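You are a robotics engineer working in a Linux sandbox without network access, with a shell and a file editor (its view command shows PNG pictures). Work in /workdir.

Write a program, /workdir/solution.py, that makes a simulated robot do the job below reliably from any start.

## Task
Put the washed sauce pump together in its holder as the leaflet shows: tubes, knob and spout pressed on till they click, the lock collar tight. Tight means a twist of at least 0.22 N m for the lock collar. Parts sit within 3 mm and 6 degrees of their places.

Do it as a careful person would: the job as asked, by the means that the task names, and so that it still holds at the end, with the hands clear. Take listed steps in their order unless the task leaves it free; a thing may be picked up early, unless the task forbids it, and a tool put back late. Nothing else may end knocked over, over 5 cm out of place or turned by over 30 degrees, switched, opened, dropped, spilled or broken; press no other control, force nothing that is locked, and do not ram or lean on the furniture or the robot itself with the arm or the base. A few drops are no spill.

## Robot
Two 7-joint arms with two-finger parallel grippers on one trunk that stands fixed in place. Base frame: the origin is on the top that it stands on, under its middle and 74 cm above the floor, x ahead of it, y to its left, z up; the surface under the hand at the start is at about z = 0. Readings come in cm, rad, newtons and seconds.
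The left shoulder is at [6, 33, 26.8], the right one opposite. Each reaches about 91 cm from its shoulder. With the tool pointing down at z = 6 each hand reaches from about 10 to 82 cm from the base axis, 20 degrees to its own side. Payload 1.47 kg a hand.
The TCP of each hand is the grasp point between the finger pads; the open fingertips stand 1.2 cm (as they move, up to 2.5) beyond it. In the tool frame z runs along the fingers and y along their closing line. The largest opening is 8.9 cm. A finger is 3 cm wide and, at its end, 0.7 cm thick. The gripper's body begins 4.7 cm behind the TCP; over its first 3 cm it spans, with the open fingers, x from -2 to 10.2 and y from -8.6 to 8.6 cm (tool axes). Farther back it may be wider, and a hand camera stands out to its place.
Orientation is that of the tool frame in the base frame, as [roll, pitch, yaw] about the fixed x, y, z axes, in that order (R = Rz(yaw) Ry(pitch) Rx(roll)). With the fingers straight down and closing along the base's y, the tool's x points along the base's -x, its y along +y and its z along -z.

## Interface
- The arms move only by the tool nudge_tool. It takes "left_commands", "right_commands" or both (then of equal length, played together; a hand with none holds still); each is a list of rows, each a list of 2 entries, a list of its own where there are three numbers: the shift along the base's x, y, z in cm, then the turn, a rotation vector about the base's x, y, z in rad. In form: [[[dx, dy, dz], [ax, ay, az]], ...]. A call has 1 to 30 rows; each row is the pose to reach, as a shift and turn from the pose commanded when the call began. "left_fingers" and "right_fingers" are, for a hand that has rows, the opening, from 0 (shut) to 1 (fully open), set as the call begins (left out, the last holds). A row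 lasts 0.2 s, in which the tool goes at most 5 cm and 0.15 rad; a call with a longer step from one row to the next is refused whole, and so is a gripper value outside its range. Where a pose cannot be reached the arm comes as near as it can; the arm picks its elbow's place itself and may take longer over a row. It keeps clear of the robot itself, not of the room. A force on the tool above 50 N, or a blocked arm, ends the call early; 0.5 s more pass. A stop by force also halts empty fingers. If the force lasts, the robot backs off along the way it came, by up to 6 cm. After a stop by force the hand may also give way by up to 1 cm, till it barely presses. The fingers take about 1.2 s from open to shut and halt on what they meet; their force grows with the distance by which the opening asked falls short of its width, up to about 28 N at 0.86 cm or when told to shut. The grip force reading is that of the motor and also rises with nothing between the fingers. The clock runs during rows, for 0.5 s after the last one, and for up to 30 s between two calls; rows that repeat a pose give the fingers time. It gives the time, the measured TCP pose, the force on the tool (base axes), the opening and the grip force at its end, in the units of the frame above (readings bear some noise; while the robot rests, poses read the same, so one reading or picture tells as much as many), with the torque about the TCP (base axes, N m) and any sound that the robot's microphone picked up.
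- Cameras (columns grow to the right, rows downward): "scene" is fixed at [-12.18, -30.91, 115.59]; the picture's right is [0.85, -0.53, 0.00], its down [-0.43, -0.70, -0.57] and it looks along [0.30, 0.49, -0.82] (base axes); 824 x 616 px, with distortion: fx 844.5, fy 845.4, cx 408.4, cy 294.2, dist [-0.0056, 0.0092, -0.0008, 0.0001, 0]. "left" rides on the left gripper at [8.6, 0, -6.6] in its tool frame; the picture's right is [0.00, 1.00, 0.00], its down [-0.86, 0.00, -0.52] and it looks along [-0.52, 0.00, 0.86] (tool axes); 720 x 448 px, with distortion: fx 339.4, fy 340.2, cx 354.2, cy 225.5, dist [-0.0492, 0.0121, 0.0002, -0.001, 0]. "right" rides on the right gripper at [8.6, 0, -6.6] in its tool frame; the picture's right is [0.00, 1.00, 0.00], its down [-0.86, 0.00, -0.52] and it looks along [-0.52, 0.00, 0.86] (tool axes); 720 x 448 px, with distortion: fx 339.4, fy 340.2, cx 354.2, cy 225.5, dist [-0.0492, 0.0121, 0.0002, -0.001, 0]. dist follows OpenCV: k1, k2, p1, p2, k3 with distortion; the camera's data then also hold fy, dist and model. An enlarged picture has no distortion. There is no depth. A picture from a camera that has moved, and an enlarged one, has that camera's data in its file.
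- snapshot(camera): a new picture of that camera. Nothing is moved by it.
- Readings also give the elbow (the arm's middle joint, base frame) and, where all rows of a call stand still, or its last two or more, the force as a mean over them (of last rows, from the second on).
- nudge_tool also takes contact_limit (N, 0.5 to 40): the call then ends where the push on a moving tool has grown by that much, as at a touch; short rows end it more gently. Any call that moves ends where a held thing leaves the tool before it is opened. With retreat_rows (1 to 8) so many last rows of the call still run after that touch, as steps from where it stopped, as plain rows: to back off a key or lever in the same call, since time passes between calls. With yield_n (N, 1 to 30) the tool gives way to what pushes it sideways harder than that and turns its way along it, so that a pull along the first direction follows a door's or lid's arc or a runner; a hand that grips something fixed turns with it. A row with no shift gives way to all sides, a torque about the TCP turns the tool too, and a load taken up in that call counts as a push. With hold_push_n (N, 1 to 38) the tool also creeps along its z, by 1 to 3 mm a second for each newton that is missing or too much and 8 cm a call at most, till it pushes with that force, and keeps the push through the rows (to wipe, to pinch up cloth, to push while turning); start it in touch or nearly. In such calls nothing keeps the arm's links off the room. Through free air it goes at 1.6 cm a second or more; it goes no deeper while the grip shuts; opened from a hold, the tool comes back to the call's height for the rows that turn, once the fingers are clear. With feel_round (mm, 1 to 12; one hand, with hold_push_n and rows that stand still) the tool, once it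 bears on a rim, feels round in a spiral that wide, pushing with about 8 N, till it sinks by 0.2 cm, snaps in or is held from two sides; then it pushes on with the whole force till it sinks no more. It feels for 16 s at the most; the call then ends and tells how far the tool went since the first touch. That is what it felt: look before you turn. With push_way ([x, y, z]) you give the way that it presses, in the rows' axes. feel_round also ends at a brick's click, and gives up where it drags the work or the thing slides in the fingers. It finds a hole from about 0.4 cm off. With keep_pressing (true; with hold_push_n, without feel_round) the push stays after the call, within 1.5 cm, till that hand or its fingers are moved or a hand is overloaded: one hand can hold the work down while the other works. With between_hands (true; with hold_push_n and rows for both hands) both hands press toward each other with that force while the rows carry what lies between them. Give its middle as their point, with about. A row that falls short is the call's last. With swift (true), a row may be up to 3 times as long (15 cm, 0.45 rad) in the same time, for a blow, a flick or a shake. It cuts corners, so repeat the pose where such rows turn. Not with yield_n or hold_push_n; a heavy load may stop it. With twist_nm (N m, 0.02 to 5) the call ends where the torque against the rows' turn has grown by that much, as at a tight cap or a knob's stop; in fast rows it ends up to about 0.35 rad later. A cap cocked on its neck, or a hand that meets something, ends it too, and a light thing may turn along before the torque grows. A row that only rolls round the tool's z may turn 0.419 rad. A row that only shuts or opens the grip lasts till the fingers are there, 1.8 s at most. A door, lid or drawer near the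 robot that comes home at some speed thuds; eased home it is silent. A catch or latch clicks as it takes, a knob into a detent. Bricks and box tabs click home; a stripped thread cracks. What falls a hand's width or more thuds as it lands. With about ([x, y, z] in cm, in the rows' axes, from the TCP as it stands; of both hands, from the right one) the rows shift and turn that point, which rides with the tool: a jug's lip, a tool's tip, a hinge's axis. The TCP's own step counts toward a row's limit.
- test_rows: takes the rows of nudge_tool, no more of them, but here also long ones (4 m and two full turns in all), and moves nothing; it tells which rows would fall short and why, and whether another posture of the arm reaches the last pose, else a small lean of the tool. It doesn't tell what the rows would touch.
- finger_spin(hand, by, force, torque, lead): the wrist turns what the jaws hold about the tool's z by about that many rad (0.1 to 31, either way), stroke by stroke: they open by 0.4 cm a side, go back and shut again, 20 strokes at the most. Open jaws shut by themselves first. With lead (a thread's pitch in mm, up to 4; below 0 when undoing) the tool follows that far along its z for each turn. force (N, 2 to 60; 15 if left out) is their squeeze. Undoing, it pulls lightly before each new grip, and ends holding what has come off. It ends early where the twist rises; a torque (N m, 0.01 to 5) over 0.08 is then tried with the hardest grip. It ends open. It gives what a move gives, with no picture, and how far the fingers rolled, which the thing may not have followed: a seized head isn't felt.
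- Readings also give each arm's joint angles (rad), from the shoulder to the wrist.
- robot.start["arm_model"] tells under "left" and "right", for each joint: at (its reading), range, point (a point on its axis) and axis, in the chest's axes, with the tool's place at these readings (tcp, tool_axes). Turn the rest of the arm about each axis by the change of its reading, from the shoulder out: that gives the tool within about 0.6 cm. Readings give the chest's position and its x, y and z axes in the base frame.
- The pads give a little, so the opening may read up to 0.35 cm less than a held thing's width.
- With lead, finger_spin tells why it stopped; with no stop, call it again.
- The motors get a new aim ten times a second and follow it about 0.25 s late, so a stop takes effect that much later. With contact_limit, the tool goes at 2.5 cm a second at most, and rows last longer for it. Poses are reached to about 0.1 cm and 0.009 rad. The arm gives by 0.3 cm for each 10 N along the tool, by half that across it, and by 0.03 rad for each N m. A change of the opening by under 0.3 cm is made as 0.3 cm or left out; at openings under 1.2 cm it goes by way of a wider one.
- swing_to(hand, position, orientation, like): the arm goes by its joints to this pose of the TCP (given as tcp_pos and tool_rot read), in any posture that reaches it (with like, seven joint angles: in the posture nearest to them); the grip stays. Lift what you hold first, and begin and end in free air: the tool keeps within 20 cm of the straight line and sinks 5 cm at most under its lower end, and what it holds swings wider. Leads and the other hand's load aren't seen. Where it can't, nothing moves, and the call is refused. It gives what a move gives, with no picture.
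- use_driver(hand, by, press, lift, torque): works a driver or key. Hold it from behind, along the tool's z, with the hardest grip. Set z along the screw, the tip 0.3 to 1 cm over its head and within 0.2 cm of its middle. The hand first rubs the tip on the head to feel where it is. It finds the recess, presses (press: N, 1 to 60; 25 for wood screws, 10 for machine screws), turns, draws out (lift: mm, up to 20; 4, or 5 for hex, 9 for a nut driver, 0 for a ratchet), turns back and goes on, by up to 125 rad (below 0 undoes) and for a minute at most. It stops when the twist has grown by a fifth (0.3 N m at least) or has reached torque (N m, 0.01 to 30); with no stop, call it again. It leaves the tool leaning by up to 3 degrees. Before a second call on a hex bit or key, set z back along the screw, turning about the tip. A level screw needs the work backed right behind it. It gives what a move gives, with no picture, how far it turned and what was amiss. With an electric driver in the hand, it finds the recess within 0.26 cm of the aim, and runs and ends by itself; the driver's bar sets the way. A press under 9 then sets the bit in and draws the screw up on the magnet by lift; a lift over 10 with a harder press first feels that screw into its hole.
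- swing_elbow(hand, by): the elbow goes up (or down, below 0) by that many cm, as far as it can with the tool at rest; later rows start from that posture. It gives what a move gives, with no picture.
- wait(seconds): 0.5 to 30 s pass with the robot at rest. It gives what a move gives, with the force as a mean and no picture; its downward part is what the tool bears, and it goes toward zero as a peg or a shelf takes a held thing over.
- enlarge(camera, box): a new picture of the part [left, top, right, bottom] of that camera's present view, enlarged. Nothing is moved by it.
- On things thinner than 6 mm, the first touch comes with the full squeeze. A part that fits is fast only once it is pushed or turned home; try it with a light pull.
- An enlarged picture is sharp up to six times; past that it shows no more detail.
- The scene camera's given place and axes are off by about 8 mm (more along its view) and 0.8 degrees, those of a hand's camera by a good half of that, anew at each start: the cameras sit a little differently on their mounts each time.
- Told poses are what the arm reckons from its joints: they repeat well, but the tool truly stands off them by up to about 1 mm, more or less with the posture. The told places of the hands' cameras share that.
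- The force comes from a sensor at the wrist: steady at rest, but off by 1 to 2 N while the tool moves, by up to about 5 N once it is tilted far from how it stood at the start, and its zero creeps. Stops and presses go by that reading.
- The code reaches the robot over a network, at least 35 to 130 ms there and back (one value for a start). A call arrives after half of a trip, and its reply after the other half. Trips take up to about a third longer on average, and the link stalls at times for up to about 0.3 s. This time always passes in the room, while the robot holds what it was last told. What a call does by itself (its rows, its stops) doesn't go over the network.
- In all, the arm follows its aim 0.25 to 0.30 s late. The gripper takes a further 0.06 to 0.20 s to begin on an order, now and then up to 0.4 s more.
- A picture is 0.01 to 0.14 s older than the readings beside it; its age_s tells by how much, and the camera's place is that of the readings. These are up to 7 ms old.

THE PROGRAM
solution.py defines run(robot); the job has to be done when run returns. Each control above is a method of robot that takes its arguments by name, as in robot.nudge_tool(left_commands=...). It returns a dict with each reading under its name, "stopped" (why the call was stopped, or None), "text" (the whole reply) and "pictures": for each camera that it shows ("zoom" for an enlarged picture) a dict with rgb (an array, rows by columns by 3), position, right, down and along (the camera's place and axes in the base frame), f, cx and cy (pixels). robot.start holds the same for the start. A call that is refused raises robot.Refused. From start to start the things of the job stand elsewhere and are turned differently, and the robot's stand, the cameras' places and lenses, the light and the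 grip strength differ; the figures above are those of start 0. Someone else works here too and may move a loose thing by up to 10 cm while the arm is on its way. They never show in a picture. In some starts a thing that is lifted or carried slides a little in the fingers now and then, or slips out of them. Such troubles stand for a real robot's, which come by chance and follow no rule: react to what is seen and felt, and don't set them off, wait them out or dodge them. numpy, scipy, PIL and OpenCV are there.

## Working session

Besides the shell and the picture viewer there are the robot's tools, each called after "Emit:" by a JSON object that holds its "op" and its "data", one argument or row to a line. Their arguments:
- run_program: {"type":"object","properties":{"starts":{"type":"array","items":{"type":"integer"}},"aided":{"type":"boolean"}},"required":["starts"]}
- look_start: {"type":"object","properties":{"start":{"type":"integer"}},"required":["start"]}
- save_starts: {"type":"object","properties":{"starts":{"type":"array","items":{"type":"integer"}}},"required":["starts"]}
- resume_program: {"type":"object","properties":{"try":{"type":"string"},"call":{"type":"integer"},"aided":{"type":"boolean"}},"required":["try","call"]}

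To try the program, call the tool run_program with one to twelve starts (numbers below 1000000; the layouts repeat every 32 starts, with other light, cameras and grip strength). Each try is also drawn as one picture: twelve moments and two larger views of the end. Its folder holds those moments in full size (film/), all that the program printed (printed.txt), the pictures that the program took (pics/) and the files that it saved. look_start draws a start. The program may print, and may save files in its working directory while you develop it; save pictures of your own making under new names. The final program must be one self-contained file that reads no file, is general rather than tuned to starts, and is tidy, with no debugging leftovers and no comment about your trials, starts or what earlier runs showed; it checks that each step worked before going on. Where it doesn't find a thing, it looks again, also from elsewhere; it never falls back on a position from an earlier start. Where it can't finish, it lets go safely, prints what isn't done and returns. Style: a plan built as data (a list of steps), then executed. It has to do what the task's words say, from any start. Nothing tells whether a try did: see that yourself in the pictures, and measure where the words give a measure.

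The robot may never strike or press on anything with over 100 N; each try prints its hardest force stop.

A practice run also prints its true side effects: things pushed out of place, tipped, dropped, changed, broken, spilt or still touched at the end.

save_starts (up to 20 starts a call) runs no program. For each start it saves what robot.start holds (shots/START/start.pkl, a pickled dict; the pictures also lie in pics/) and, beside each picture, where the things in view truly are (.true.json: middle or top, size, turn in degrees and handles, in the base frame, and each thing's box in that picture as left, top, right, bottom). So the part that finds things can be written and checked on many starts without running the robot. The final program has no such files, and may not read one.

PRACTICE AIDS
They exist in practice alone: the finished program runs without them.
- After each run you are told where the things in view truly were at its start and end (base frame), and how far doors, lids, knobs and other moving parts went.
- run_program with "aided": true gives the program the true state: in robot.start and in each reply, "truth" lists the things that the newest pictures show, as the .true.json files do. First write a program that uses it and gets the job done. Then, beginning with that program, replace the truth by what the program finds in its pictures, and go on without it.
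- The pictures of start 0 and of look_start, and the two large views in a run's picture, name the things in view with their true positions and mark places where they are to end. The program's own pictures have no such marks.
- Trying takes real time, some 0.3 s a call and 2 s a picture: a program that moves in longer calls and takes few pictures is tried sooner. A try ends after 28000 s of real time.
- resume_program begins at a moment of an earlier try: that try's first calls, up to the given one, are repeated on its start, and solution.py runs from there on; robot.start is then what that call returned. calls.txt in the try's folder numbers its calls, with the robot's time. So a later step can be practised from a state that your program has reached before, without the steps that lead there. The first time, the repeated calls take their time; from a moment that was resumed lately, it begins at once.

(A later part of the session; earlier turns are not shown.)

```bash
cd /workdir && d=$(ls -d runs/*_start160 | tail -1); awk '/^== screw_on collar/,/^== slide_on ring 1/' $d/log.txt | grep -v enlarge | sed 's/ nul / /; s/  */ /g' | cut -c1-150 | tail -36;  awk '/^== press_on knob/,/^END/' $d/log.txt | grep -v enlarge | sed 's/ nul / /; s/  */ /g' | cut -c1-150 | awk '/LINEUP/{p=1} /^==/{p=0} p'; cat /tmp/t1.py
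```

```text
823 t1130 14 p 30.0 33.79 14.3 r 3.14 0.002 -0.665 F 0.1 0.0 -0.4 M 0.01 0.02 0.01 w 5.47 
824 t1132 1 fingers=0.42 p 29.99 33.78 14.3 r 3.14 0.002 -0.665 F -0.2 -0.8 0.0 M -0.02 0.03 0.02 w 4.65 
825 t1136 20 nm=0.2 p 30.04 33.78 14.24 r 3.141 -0.004 -2.464 F -0.2 -0.6 2.2 M -0.1 -0.06 0.06 w 4.55 
826 t1137 1 fingers=0.62 p 29.94 33.81 14.25 r 3.136 0.003 -2.466 F 0.1 0.1 -0.7 M -0.01 0.01 0.0 w 5.52 
827 t1141 14 p 29.99 33.8 14.25 r 3.137 0.0 -0.665 F 0.1 -0.3 -0.3 M 0.04 0.01 0.01 w 5.52 
828 t1142 1 fingers=0.42 p 29.98 33.76 14.41 r 3.137 0.002 -0.667 F -0.4 -1.6 0.4 M -0.04 0.01 0.01 w 4.67 
829 t1143 20 nm=0.2 p 29.97 33.76 14.4 r 3.138 0.0 -0.778 F -0.4 -0.5 0.0 M 0.05 -0.06 -0.2 w 4.67 row 3: the torque grew by the amount asked 
830 t1144 3 p 29.97 33.76 14.4 r 3.138 0.0 -0.778 F -0.2 -0.2 -0.4 M 0.0 -0.01 0.0 w 4.67 
831 t1146 3 p 29.97 33.76 14.4 r 3.138 0.0 -0.785 F 0.1 -0.1 -0.3 M -0.01 0.02 0.16 w 4.67 
832 t1147 3 p 29.97 33.77 14.4 r 3.138 0.0 -0.798 F 0.0 0.2 -0.5 M 0.0 0.01 0.16 w 4.67 
833 t1148 3 p 29.98 33.77 14.4 r 3.14 0.0 -0.81 F 0.0 0.0 -0.5 M 0.0 -0.03 0.18 w 4.67 
834 t1149 3 p 29.98 33.77 14.4 r 3.14 0.0 -0.822 F 0.0 -0.4 -0.5 M 0.01 -0.01 0.2 w 4.67 
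835 t1150 3 p 29.98 33.77 14.4 r 3.14 0.0 -0.833 F 0.2 -0.2 -0.3 M 0.0 0.02 0.21 w 4.67 
836 t1152 3 p 30.01 33.77 14.4 r 3.14 -0.002 -0.843 F 1.4 -0.4 -0.3 M -0.05 0.01 0.25 w 4.67 
837 t1153 3 p 30.03 33.77 14.4 r 3.14 -0.002 -0.854 F 1.4 -0.3 -0.2 M 0.01 0.04 0.24 w 4.67 
838 t1154 3 p 30.03 33.78 14.4 r 3.138 -0.002 -0.866 F 0.3 0.0 -0.2 M 0.03 0.0 0.29 w 4.67 
839 t1155 3 p 30.03 33.79 14.4 r 3.138 -0.002 -0.88 F 0.2 0.2 -0.3 M 0.01 0.0 0.28 w 4.67 
840 t1156 3 p 30.03 33.79 14.4 r 3.138 -0.002 -0.894 F 0.1 0.0 -0.3 M 0.02 0.02 0.25 w 4.67 
841 t1158 3 p 30.07 33.76 14.37 r 3.14 0.0 -0.902 F 1.7 1.7 -0.4 M 0.1 0.0 0.27 w 4.67 
842 t1159 3 p 30.07 33.76 14.37 r 3.14 0.0 -0.918 F 0.3 0.2 -0.2 M 0.03 0.03 0.25 w 4.67 
843 t1160 3 p 30.07 33.77 14.37 r 3.14 0.0 -0.929 F -0.1 0.2 -0.3 M 0.01 0.01 0.21 w 4.67 
844 t1161 1 fingers=0.62 p 30.07 33.77 14.37 r 3.14 0.0 -0.938 F 0.0 -0.2 -0.2 M 0.02 0.0 0.0 w 5.47 
845 t1162 3 p 30.01 33.77 14.23 r 3.138 0.002 -0.662 F 0.1 -0.1 -0.4 M 0.02 0.0 0.01 w 5.47 
846 t1164 1 fingers=0.42 p 29.99 33.76 14.35 r 3.138 0.002 -0.662 F -0.1 -0.6 0.0 M 0.02 0.02 0.02 w 4.65 
847 t1165 20 nm=0.2 p 30.0 33.76 14.34 r 3.138 0.0 -0.675 F -0.6 0.0 0.2 M 0.04 0.0 -0.22 w 4.67 row 2: the torque grew by the amount asked 
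848 t1166 3 p 30.0 33.77 14.34 r 3.138 0.0 -0.679 F 0.0 -0.2 -0.5 M 0.02 0.02 0.16 w 4.67 
849 t1167 3 p 30.01 33.77 14.34 r 3.138 0.0 -0.686 F 0.0 -0.3 -0.3 M 0.03 0.01 0.16 w 4.67 
850 t1168 3 p 30.01 33.78 14.34 r 3.138 0.0 -0.7 F 0.0 0.1 -0.3 M 0.03 0.01 0.15 w 4.67 
851 t1170 3 p 30.01 33.78 14.34 r 3.138 0.0 -0.711 F 0.1 -0.2 -0.3 M 0.01 0.0 0.2 w 4.67 
852 t1171 3 p 30.01 33.78 14.34 r 3.138 0.0 -0.723 F 0.0 -0.2 -0.1 M 0.02 -0.02 0.2 w 4.67 
853 t1172 3 p 30.02 33.78 14.34 r 3.138 0.0 -0.732 F 0.7 -0.4 -0.3 M 0.02 0.04 0.26 w 4.67 
854 t1173 3 p 30.05 33.78 14.32 r 3.136 0.0 -0.738 F 1.5 -0.5 -0.2 M 0.01 0.08 0.4 w 4.67 
855 t1174 1 fingers=0.62 p 30.04 33.78 14.31 r 3.136 0.0 -0.756 F 0.2 -0.2 -0.4 M 0.03 0.03 0.0 w 5.47 
856 t1175 3 p 29.98 33.81 22.71 r 3.14 -0.004 -0.756 F 0.2 -0.3 -0.3 M 0.04 0.01 0.0 w 5.47 
 fit collar q 0.48 moved [ 0.16 0.08 -0.22] [0.1 0.1 0.2] at [30.11 33.72 12.03] lean 0.1 err [-0.19 0.12 -0.17] tilt 2
== slide_on ring 1 call 858 cpu 88
 LINEUP knob (0, 0) held [30.14 33.72 19.03] aim [30.21 33.73 19.03]
926 t1264 9 limit=3 p 30.34 33.85 21.07 r -3.141 0.002 -1.572 F 0.2 -0.5 -0.2 M 0.03 0.07 0.0 w 3.75 row 9: touch 
 LOWER knob True height 0.05
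927 t1265 3 p 30.37 33.83 21.05 r -3.141 0.0 -1.572 F -0.6 -1.0 3.5 M 0.01 0.12 0.0 w 3.75 
928 t1266 3 p 30.44 33.83 21.07 r -3.141 0.0 -1.572 F -1.7 -0.9 7.8 M -0.03 0.19 0.0 w 3.75 
929 t1267 3 p 30.39 33.84 21.06 r -3.14 -0.002 -1.571 F -1.8 -1.2 11.3 M -0.03 0.24 0.0 w 3.75 
930 t1268 3 p 30.4 33.8 21.03 r -3.14 0.0 -1.571 F -2.3 -0.9 14.9 M -0.03 0.28 0.0 w 3.75 
931 t1269 1 p 30.41 33.8 21.07 r -3.142 0.002 -1.573 F 0.0 -0.5 0.5 M 0.02 0.07 0.0 w 3.75 
932 t1270 1 fingers=0.56 p 30.41 33.81 21.07 r -3.142 0.002 -1.573 F 0.1 -0.3 -0.6 M 0.05 0.02 0.0 w 4.99 
933 t1271 1 p 30.46 33.8 24.42 r 3.142 0.005 -1.571 F 0.8 -0.4 -0.5 M 0.06 0.09 0.0 w 4.99 
934 t1273 1 fingers=0.0 p 30.48 33.81 24.4 r 3.14 0.005 -1.571 F 0.2 -0.2 -0.5 M 0.04 0.03 0.0 w 0.0 
935 t1274 2 p 30.25 33.64 24.08 r 3.14 0.005 -1.571 F 0.2 0.0 -0.7 M 0.01 0.02 0.01 w 0.0 
936 t1276 10 limit=3 p 30.31 33.64 22.86 r 3.14 0.004 -1.571 F 0.2 -0.3 0.3 M 0.03 0.05 0.0 w 0.0 row 9: touch 
937 t1278 3 p 30.31 33.66 22.85 r 3.141 0.002 -1.571 F 0.0 -0.7 3.6 M -0.01 0.04 0.0 w 0.0 
938 t1279 3 p 30.41 33.67 22.86 r -3.14 0.002 -1.571 F -0.3 -0.6 7.3 M 0.01 0.08 0.01 w 0.0 
939 t1280 3 p 30.44 33.62 22.85 r -3.138 0.004 -1.571 F -0.6 -0.1 10.6 M 0.03 0.07 0.0 w 0.0 
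940 t1281 3 p 30.43 33.63 22.84 r -3.136 0.004 -1.569 F -0.9 -0.2 14.2 M 0.05 0.08 0.0 w 0.0 
941 t1282 3 p 30.47 33.62 22.83 r -3.133 0.002 -1.569 F -1.4 -0.2 17.6 M 0.02 0.1 0.0 w 0.0 
942 t1284 3 p 30.48 33.65 22.82 r -3.131 0.0 -1.569 F -1.4 -0.8 21.1 M 0.02 0.14 0.0 w 0.0 
943 t1285 3 p 30.5 33.6 22.82 r -3.129 0.002 -1.569 F -1.6 -0.3 22.8 M 0.05 0.13 0.01 w 0.0 
944 t1286 3 p 30.52 33.59 22.81 r -3.126 0.0 -1.569 F -1.8 -0.3 28.0 M 0.07 0.17 0.0 w 0.0 
945 t1287 3 p 30.48 33.62 22.81 r -3.124 0.0 -1.569 F -1.9 -0.4 29.7 M 0.0 0.16 0.0 w 0.0 
946 t1288 3 p 30.52 33.6 22.7 r -3.122 0.0 -1.567 F -2.3 -0.3 32.5 M 0.05 0.17 0.01 w 0.0 {'heard': 'snap'}
947 t1289 1 p 29.93 33.5 24.31 r 3.14 0.003 -1.571 F 0.2 -0.2 -0.6 M 0.05 0.03 0.0 w 0.0 
948 t1291 1 fingers=0.56 p 29.96 33.49 24.34 r 3.14 0.005 -1.571 F 0.0 -0.3 -0.6 M 0.06 0.0 0.0 w 4.99 
 fit knob q 0.83 moved [-0.06 0.05 -0.06] [-0.1 -0.1 0.1] at [30.19 33.69 18.84] lean 0.1 err [-0.11 0.09 -0.06] tilt 0
 LINEUP spout (0, 0) held [29.87 28.53 15.03] aim [29.91 28.52 15.03]
969 t1316 10 limit=3 p 29.98 28.65 17.69 r -3.142 -0.003 -1.545 F -0.1 -0.4 -1.0 M 0.01 0.02 0.0 w 2.81 row 6: touch 
970 t1317 3 p 30.0 28.67 17.69 r 3.14 -0.007 -1.545 F -1.0 -2.8 -0.5 M -0.07 0.06 0.0 w 2.81 
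971 t1318 3 p 30.01 28.63 17.49 r 3.141 -0.004 -1.545 F -0.2 -0.4 -0.8 M 0.01 0.02 0.0 w 2.81 
972 t1319 3 p 29.99 28.64 17.38 r 3.141 -0.004 -1.545 F 0.0 -0.1 -0.6 M 0.0 0.0 0.01 w 2.81 
 LOWER spout True height 0.72
973 t1321 3 p 29.98 28.65 17.16 r 3.141 -0.004 -1.545 F 0.0 0.0 -0.8 M 0.01 0.0 0.01 w 2.81 
974 t1322 3 p 30.01 28.63 16.98 r 3.141 -0.004 -1.545 F 0.1 -0.1 -0.6 M 0.03 0.0 0.0 w 2.81 
975 t1323 3 p 30.02 28.63 16.78 r 3.141 -0.004 -1.545 F -0.1 -0.3 -0.8 M 0.05 0.0 0.01 w 2.81 
976 t1324 3 p 30.01 28.62 16.7 r 3.141 -0.005 -1.545 F -1.0 0.0 2.2 M 0.03 0.05 0.01 w 2.81 
977 t1325 3 p 30.03 28.62 16.7 r 3.14 -0.005 -1.545 F -3.1 0.3 6.9 M 0.03 0.14 0.01 w 2.81 
978 t1327 3 p 30.03 28.63 16.69 r 3.141 -0.005 -1.545 F -3.3 -0.6 10.4 M 0.05 0.2 0.02 w 2.81 
979 t1328 3 p 30.02 28.62 16.68 r -3.138 -0.005 -1.545 F -2.4 0.9 13.4 M 0.09 0.16 0.01 w 2.81 
980 t1329 1 p 30.02 28.63 16.77 r -3.141 -0.003 -1.544 F -0.1 -0.1 -0.7 M 0.02 -0.03 0.01 w 2.81 
981 t1330 1 fingers=0.45 p 30.05 28.73 16.76 r -3.141 -0.003 -1.544 F -0.1 -0.1 -0.3 M 0.01 -0.01 0.01 w 4.0 
982 t1331 3 p 30.02 28.69 24.38 r -3.14 -0.003 -1.544 F 0.0 -0.3 -0.7 M 0.05 0.0 0.01 w 4.0 
983 t1333 1 fingers=0.0 p 30.07 28.69 24.43 r -3.14 -0.003 -1.544 F -0.1 -0.3 -0.5 M 0.04 -0.01 0.01 w 0.0 
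984 t1334 3 p 29.94 28.49 20.22 r 3.14 -0.003 -1.572 F -0.1 -0.3 -0.5 M 0.05 -0.01 0.01 w 0.0 
985 t1336 10 limit=3 p 29.93 28.48 18.87 r 3.14 -0.002 -1.572 F -0.1 -0.1 0.4 M 0.05 0.01 0.02 w 0.0 row 9: touch 
986 t1338 3 p 29.96 28.47 18.86 r 3.141 -0.002 -1.572 F -1.2 0.0 3.9 M 0.07 0.02 0.01 w 0.0 
987 t1339 3 p 29.97 28.48 18.86 r -3.14 -0.004 -1.573 F -1.8 -0.5 7.7 M 0.09 0.04 0.01 w 0.0 
988 t1340 3 p 29.98 28.48 18.85 r -3.14 -0.004 -1.571 F -3.6 -0.5 11.7 M 0.1 0.07 0.02 w 0.0 
989 t1341 3 p 29.96 28.46 18.84 r -3.137 -0.002 -1.571 F -3.4 1.2 15.1 M 0.16 0.09 0.01 w 0.0 
990 t1342 3 p 29.95 28.49 18.83 r -3.135 -0.005 -1.571 F -3.9 -1.6 18.6 M 0.12 0.1 0.01 w 0.0 
991 t1344 3 p 29.94 28.48 18.83 r -3.13 -0.004 -1.571 F -2.6 -0.2 21.7 M 0.15 0.09 0.01 w 0.0 
992 t1345 3 p 29.96 28.48 18.82 r -3.13 -0.004 -1.571 F -4.5 0.2 26.0 M 0.18 0.13 0.01 w 0.0 
993 t1346 3 p 29.94 28.46 18.82 r -3.126 -0.004 -1.571 F -3.3 1.8 29.0 M 0.24 0.12 0.01 w 0.0 
994 t1347 3 p 29.9 28.49 18.74 r -3.124 -0.007 -1.571 F -2.9 -1.8 30.5 M 0.12 0.11 0.01 w 0.0 {'heard': 'snap'}
995 t1348 3 p 29.28 28.57 24.32 r -3.141 -0.002 -1.572 F -0.1 -0.4 -0.6 M 0.06 -0.01 0.0 w 0.0 
996 t1350 1 fingers=0.56 p 29.3 28.56 24.31 r 3.14 -0.002 -1.572 F 0.0 -0.1 -0.3 M 0.02 0.0 0.0 w 4.99 
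 fit spout q 0.64 moved [-0.02 0.09 0.17] [-0.2 0.1 -2. ] at [29.86 25.7 14.97] lean 0.3 err [-0.04 0. 0.17] tilt 0
!! the pump is put together
999 t1352 2 p 29.31 28.54 30.03 r -3.141 -0.004 -1.572 F 0.1 -0.1 -0.6 M 0.03 0.02 0.0 w 4.99 
END cpu 93
import sys; sys.path.insert(0,'/workdir/dev')
from rec import *
d=rdir(sys.argv[1]); last={}
for n,r in enumerate(stream(d+'/replies.pkl')):
    if n==0 or isinstance(r[1],str) or not r[1].get('pictures'): continue
    out=[]
    for t in r[1].get('truth') or []:
        if t['name'] in sys.argv[2].split(',') and t['centre'][2]>float(sys.argv[3]) and abs(t['centre'][0]-30)<5.5:
            s=f"{t['name'].split()[-1]} {t['centre']} t{t['tilt']} y{t['yaw']}"
            if last.get(t['name'])!=s: out.append(s); last[t['name']]=s
    if out: print(n,' | '.join(out))
print(r[0]); 
```

```bash
cd /workdir && for s in 160 161; do python /tmp/t1.py $s "pump barrel,outlet tube,lock collar,plunger,pump cover,red knob,valve foot,swivel spout" 2 | cut -c1-260 | grep -v "^{" | grep -v "^nudge" | tail -24; done; d=$(ls -d runs/*_start160 | tail -1); awk '/^== screw_on collar/,/^== slide_on ring 1/' $d/log.txt | grep -v enlarge | sed 's/ nul / /; s/  */ /g' | cut -c1-150 | awk '/fit collar/{c++} c>=4' | head -32
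```

```text
1 plunger [33.8, 58.1, 5.8] t0 y161.0 | foot [30.0, 31.5, 2.3] t0 y-90.0
564 barrel [30.1, 35.1, 12.2] t0 y79.0
583 barrel [30.1, 33.6, 7.6] t1 y78.0
598 tube [27.2, 28.6, 13.2] t2 y165.0
623 barrel [30.0, 33.6, 7.6] t1 y78.0 | tube [30.0, 28.5, 8.6] t0 y166.0
656 barrel [30.1, 33.6, 7.6] t1 y78.0
670 plunger [33.7, 58.1, 5.8] t0 y161.0
679 plunger [30.1, 33.6, 20.7] t0 y-19.0
691 plunger [30.2, 33.7, 13.6] t0 y-18.0 | tube [30.0, 28.6, 8.6] t0 y166.0 | foot [30.0, 31.6, 2.3] t0 y-90.0
706 cover [30.1, 36.7, 22.1] t0 y-91.0
718 cover [30.0, 36.7, 22.1] t0 y-90.0
731 cover [30.0, 36.6, 22.1] t0 y-90.0 | tube [30.0, 28.5, 8.6] t0 y166.0 | foot [30.0, 31.5, 2.3] t0 y-90.0
743 cover [30.0, 36.7, 22.1] t0 y-90.0
756 cover [30.2, 31.6, 11.0] t1 y-90.0 | barrel [30.1, 33.6, 7.6] t1 y79.0 | tube [30.1, 28.6, 8.6] t0 y166.0 | foot [30.1, 31.6, 2.3] t0 y-90.0
773 collar [30.1, 33.7, 22.5] t1 y85.0
858 plunger [30.2, 33.6, 13.6] t1 y-20.0 | cover [30.1, 31.5, 11.0] t2 y-94.0 | barrel [30.2, 33.6, 7.6] t2 y74.0 | tube [30.0, 28.5, 8.6] t0 y165.0 | collar [30.3, 33.6, 12.2] t2 y71.0 | foot [30.0, 31.5, 2.3] t0 y-91.0
882 cover [30.1, 31.5, 11.0] t1 y-93.0 | barrel [30.2, 33.6, 7.6] t1 y74.0 | collar [30.3, 33.6, 12.2] t1 y71.0
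906 plunger [30.2, 33.6, 13.6] t0 y-20.0
921 knob [30.1, 33.7, 23.1] t0 y129.0
950 plunger [30.3, 33.6, 13.6] t0 y-18.0 | barrel [30.1, 33.6, 7.6] t1 y75.0 | knob [30.3, 33.6, 18.9] t0 y128.0
964 spout [26.5, 26.1, 19.1] t0 y-92.0
998 plunger [30.2, 33.6, 13.6] t0 y-16.0 | barrel [30.2, 33.5, 7.6] t1 y75.0 | tube [30.0, 28.5, 8.6] t0 y166.0 | collar [30.3, 33.6, 12.2] t1 y72.0 | knob [30.2, 33.6, 18.9] t0 y129.0 | spout [29.9, 25.7, 14.8] t0 y-92.0 | foot [30.0, 31.5, 2.3] t0 y-90.0
1 barrel [27.0, 62.1, 2.8] t85 y116.0
12 foot [30.0, 36.5, 2.3] t0 y-90.0
189 spout [33.7, 21.0, 3.1] t0 y-179.0
273 barrel [30.1, 40.2, 12.1] t0 y90.0
296 barrel [30.0, 38.6, 7.6] t1 y89.0
311 tube [27.2, 33.5, 13.1] t1 y-150.0
334 barrel [30.1, 38.6, 7.6] t1 y90.0 | tube [30.1, 33.5, 8.6] t0 y-149.0 | foot [30.1, 36.5, 2.3] t0 y-90.0
389 plunger [30.1, 38.5, 20.5] t0 y98.0
402 plunger [30.0, 38.7, 13.6] t0 y99.0
420 cover [30.1, 41.6, 22.0] t0 y-90.0
433 cover [30.0, 41.5, 22.0] t0 y-90.0
455 plunger [30.1, 38.6, 13.6] t0 y99.0 | cover [30.1, 36.5, 10.9] t0 y-90.0 | barrel [30.1, 38.5, 7.6] t0 y90.0
473 collar [30.1, 38.6, 22.4] t0 y-109.0
536 plunger [30.1, 38.6, 13.6] t0 y98.0 | cover [30.0, 36.6, 10.9] t1 y-93.0 | barrel [30.1, 38.5, 7.6] t1 y87.0 | tube [30.0, 33.5, 8.6] t0 y-151.0 | collar [30.1, 38.6, 12.2] t1 y-118.0 | foot [30.0, 36.5, 2.3] t0 y-91.0
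606 knob [30.1, 38.5, 23.0] t1 y84.0
631 barrel [30.1, 38.6, 7.6] t1 y87.0 | knob [30.1, 38.6, 18.9] t0 y85.0
649 spout [26.5, 30.9, 19.1] t1 y-90.0
674 plunger [30.1, 38.5, 13.6] t0 y98.0 | cover [30.1, 36.5, 10.9] t1 y-92.0 | barrel [30.1, 38.5, 7.6] t1 y87.0 | tube [30.0, 33.5, 8.6] t0 y-150.0 | collar [30.1, 38.5, 12.2] t1 y-118.0 | knob [30.1, 38.5, 18.9] t0 y84.0 | spout [30.0, 30.7, 14.8] t0 y-90.0
 fit collar q 0.75 moved [-0.01 -0.01 0.01] [-0.1 -0. 0. ] at [30.1 33.83 22.45] lean 0.2 err [-0. 0.13 -0.05] tilt 1
 fit plunger q 0.63 moved [ 0.17 0.08 -0. ] [-0.8 0.5 0. ] at [30.12 33.72 13.6 ] lean 0.9 err [-0.08 0.02 -0. ] tilt 0
 fit barrel q 0.57 moved [ 0.05 -0.02 0. ] [ 0. -0. -0.] at [30.05 33.76 7.55] lean 0.8 err [-0.05 0.16 -0.05] tilt 1
774 t1011 1 p 30.28 33.77 24.18 r -3.14 0.002 -1.574 F -0.2 0.1 -1.0 M -0.01 -0.03 0.01 w 4.67 
775 t1012 1 p 30.36 33.78 23.36 r -3.138 0.002 -1.573 F -0.2 0.0 -0.8 M 0.0 -0.03 0.0 w 4.67 
776 t1013 1 p 30.24 33.73 22.53 r -3.138 0.002 -1.573 F -0.2 -0.1 -0.8 M 0.0 -0.04 0.01 w 4.67 
777 t1013 1 p 30.3 33.71 21.86 r -3.138 0.002 -1.574 F -0.2 0.0 -1.0 M 0.0 -0.03 0.0 w 4.67 
 LINEUP collar (0, 0) held [30.15 33.74 19.04] aim [30.17 33.81 19.04]
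778 t1020 30 limit=3 p 30.29 33.73 15.28 r -3.138 0.002 -1.574 F -0.1 -0.1 -0.8 M -0.01 -0.01 0.0 w 4.67 row 29: touch 
779 t1021 3 p 30.3 33.73 15.19 r -3.14 0.0 -1.574 F -0.4 -0.4 0.2 M -0.04 0.0 0.01 w 4.67 
780 t1022 3 p 30.3 33.71 15.17 r -3.14 0.0 -1.574 F -0.8 -0.7 2.2 M -0.06 0.07 0.0 w 4.67 
781 t1023 3 p 30.28 33.69 15.12 r 3.141 0.0 -1.574 F -1.9 -0.5 4.2 M -0.04 0.13 -0.01 w 4.67 
782 t1024 3 p 30.14 33.73 14.76 r -3.14 0.002 -1.574 F -0.8 -1.0 -0.9 M -0.02 0.0 0.0 w 4.67 
 LOWER collar True height 0.54
783 t1026 3 p 30.15 33.72 14.76 r -3.138 0.002 -1.574 F -0.3 -0.1 -0.5 M -0.02 -0.03 0.0 w 4.67 
784 t1027 3 p 30.16 33.72 14.75 r -3.138 0.004 -1.574 F -0.9 -0.5 2.3 M 0.05 -0.04 0.0 w 4.67 
785 t1030 10 nm=0.2 p 30.09 33.56 14.63 r -3.14 0.005 -2.473 F 0.9 -0.3 0.2 M -0.13 -0.16 0.03 w 4.67 
786 t1031 1 fingers=0.62 p 30.02 33.55 14.58 r -3.14 0.003 -2.473 F 0.1 0.2 -0.1 M -0.02 0.0 0.0 w 5.52 
787 t1034 14 p 29.95 33.78 14.31 r 3.138 0.005 -0.671 F 0.0 0.1 -0.2 M -0.01 0.0 0.0 w 5.52 
788 t1035 1 fingers=0.42 p 29.96 33.78 14.33 r 3.138 0.004 -0.671 F 0.1 0.0 0.1 M -0.03 -0.01 0.01 w 4.6 
789 t1040 20 nm=0.2 p 30.1 33.75 14.27 r -3.137 0.004 -2.468 F 2.6 -2.1 1.4 M -0.13 -0.2 0.04 w 4.6 
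790 t1041 1 fingers=0.62 p 29.94 33.78 14.2 r 3.14 -0.002 -2.468 F 0.1 0.2 -0.5 M -0.02 0.02 0.0 w 5.57 
791 t1044 14 p 29.95 33.77 14.34 r 3.14 0.0 -0.662 F 0.1 0.2 -0.4 M -0.03 0.01 0.0 w 5.57 
792 t1046 1 fingers=0.42 p 29.93 33.73 14.36 r 3.138 0.0 -0.672 F -1.3 -2.3 0.5 M -0.04 0.02 0.01 w 4.67 
793 t1050 20 nm=0.2 p 30.06 33.74 14.31 r -3.133 0.002 -2.468 F 2.1 -2.0 1.7 M -0.16 -0.24 0.03 w 4.67 
794 t1052 1 fingers=0.62 p 29.97 33.78 14.21 r 3.14 0.005 -2.47 F 0.1 0.1 -0.3 M -0.01 0.0 0.0 w 5.52 
795 t1055 14 p 29.96 33.78 14.32 r 3.138 0.005 -0.665 F 0.2 0.1 -0.4 M -0.01 0.02 0.0 w 5.52 
796 t1057 1 fingers=0.42 p 29.95 33.77 14.33 r 3.14 -0.004 -0.665 F 0.2 0.0 -0.1 M -0.01 0.03 0.01 w 4.55 
797 t1062 20 nm=0.2 p 30.02 33.7 14.28 r -3.131 0.005 -2.468 F 3.5 -2.4 0.0 M -0.27 -0.35 0.05 w 4.55 
798 t1063 1 fingers=0.62 p 29.99 33.7 14.27 r -3.129 0.007 -2.47 F 0.1 0.0 -0.5 M 0.0 0.01 0.0 w 5.47 
799 t1067 14 p 29.92 33.76 14.35 r 3.14 0.002 -0.663 F 0.1 -0.2 -0.4 M 0.03 0.01 0.0 w 5.47 
800 t1068 1 fingers=0.42 p 29.94 33.74 14.36 r 3.136 0.002 -0.663 F -1.5 -2.2 0.7 M -0.04 0.02 0.01 w 4.67 
```

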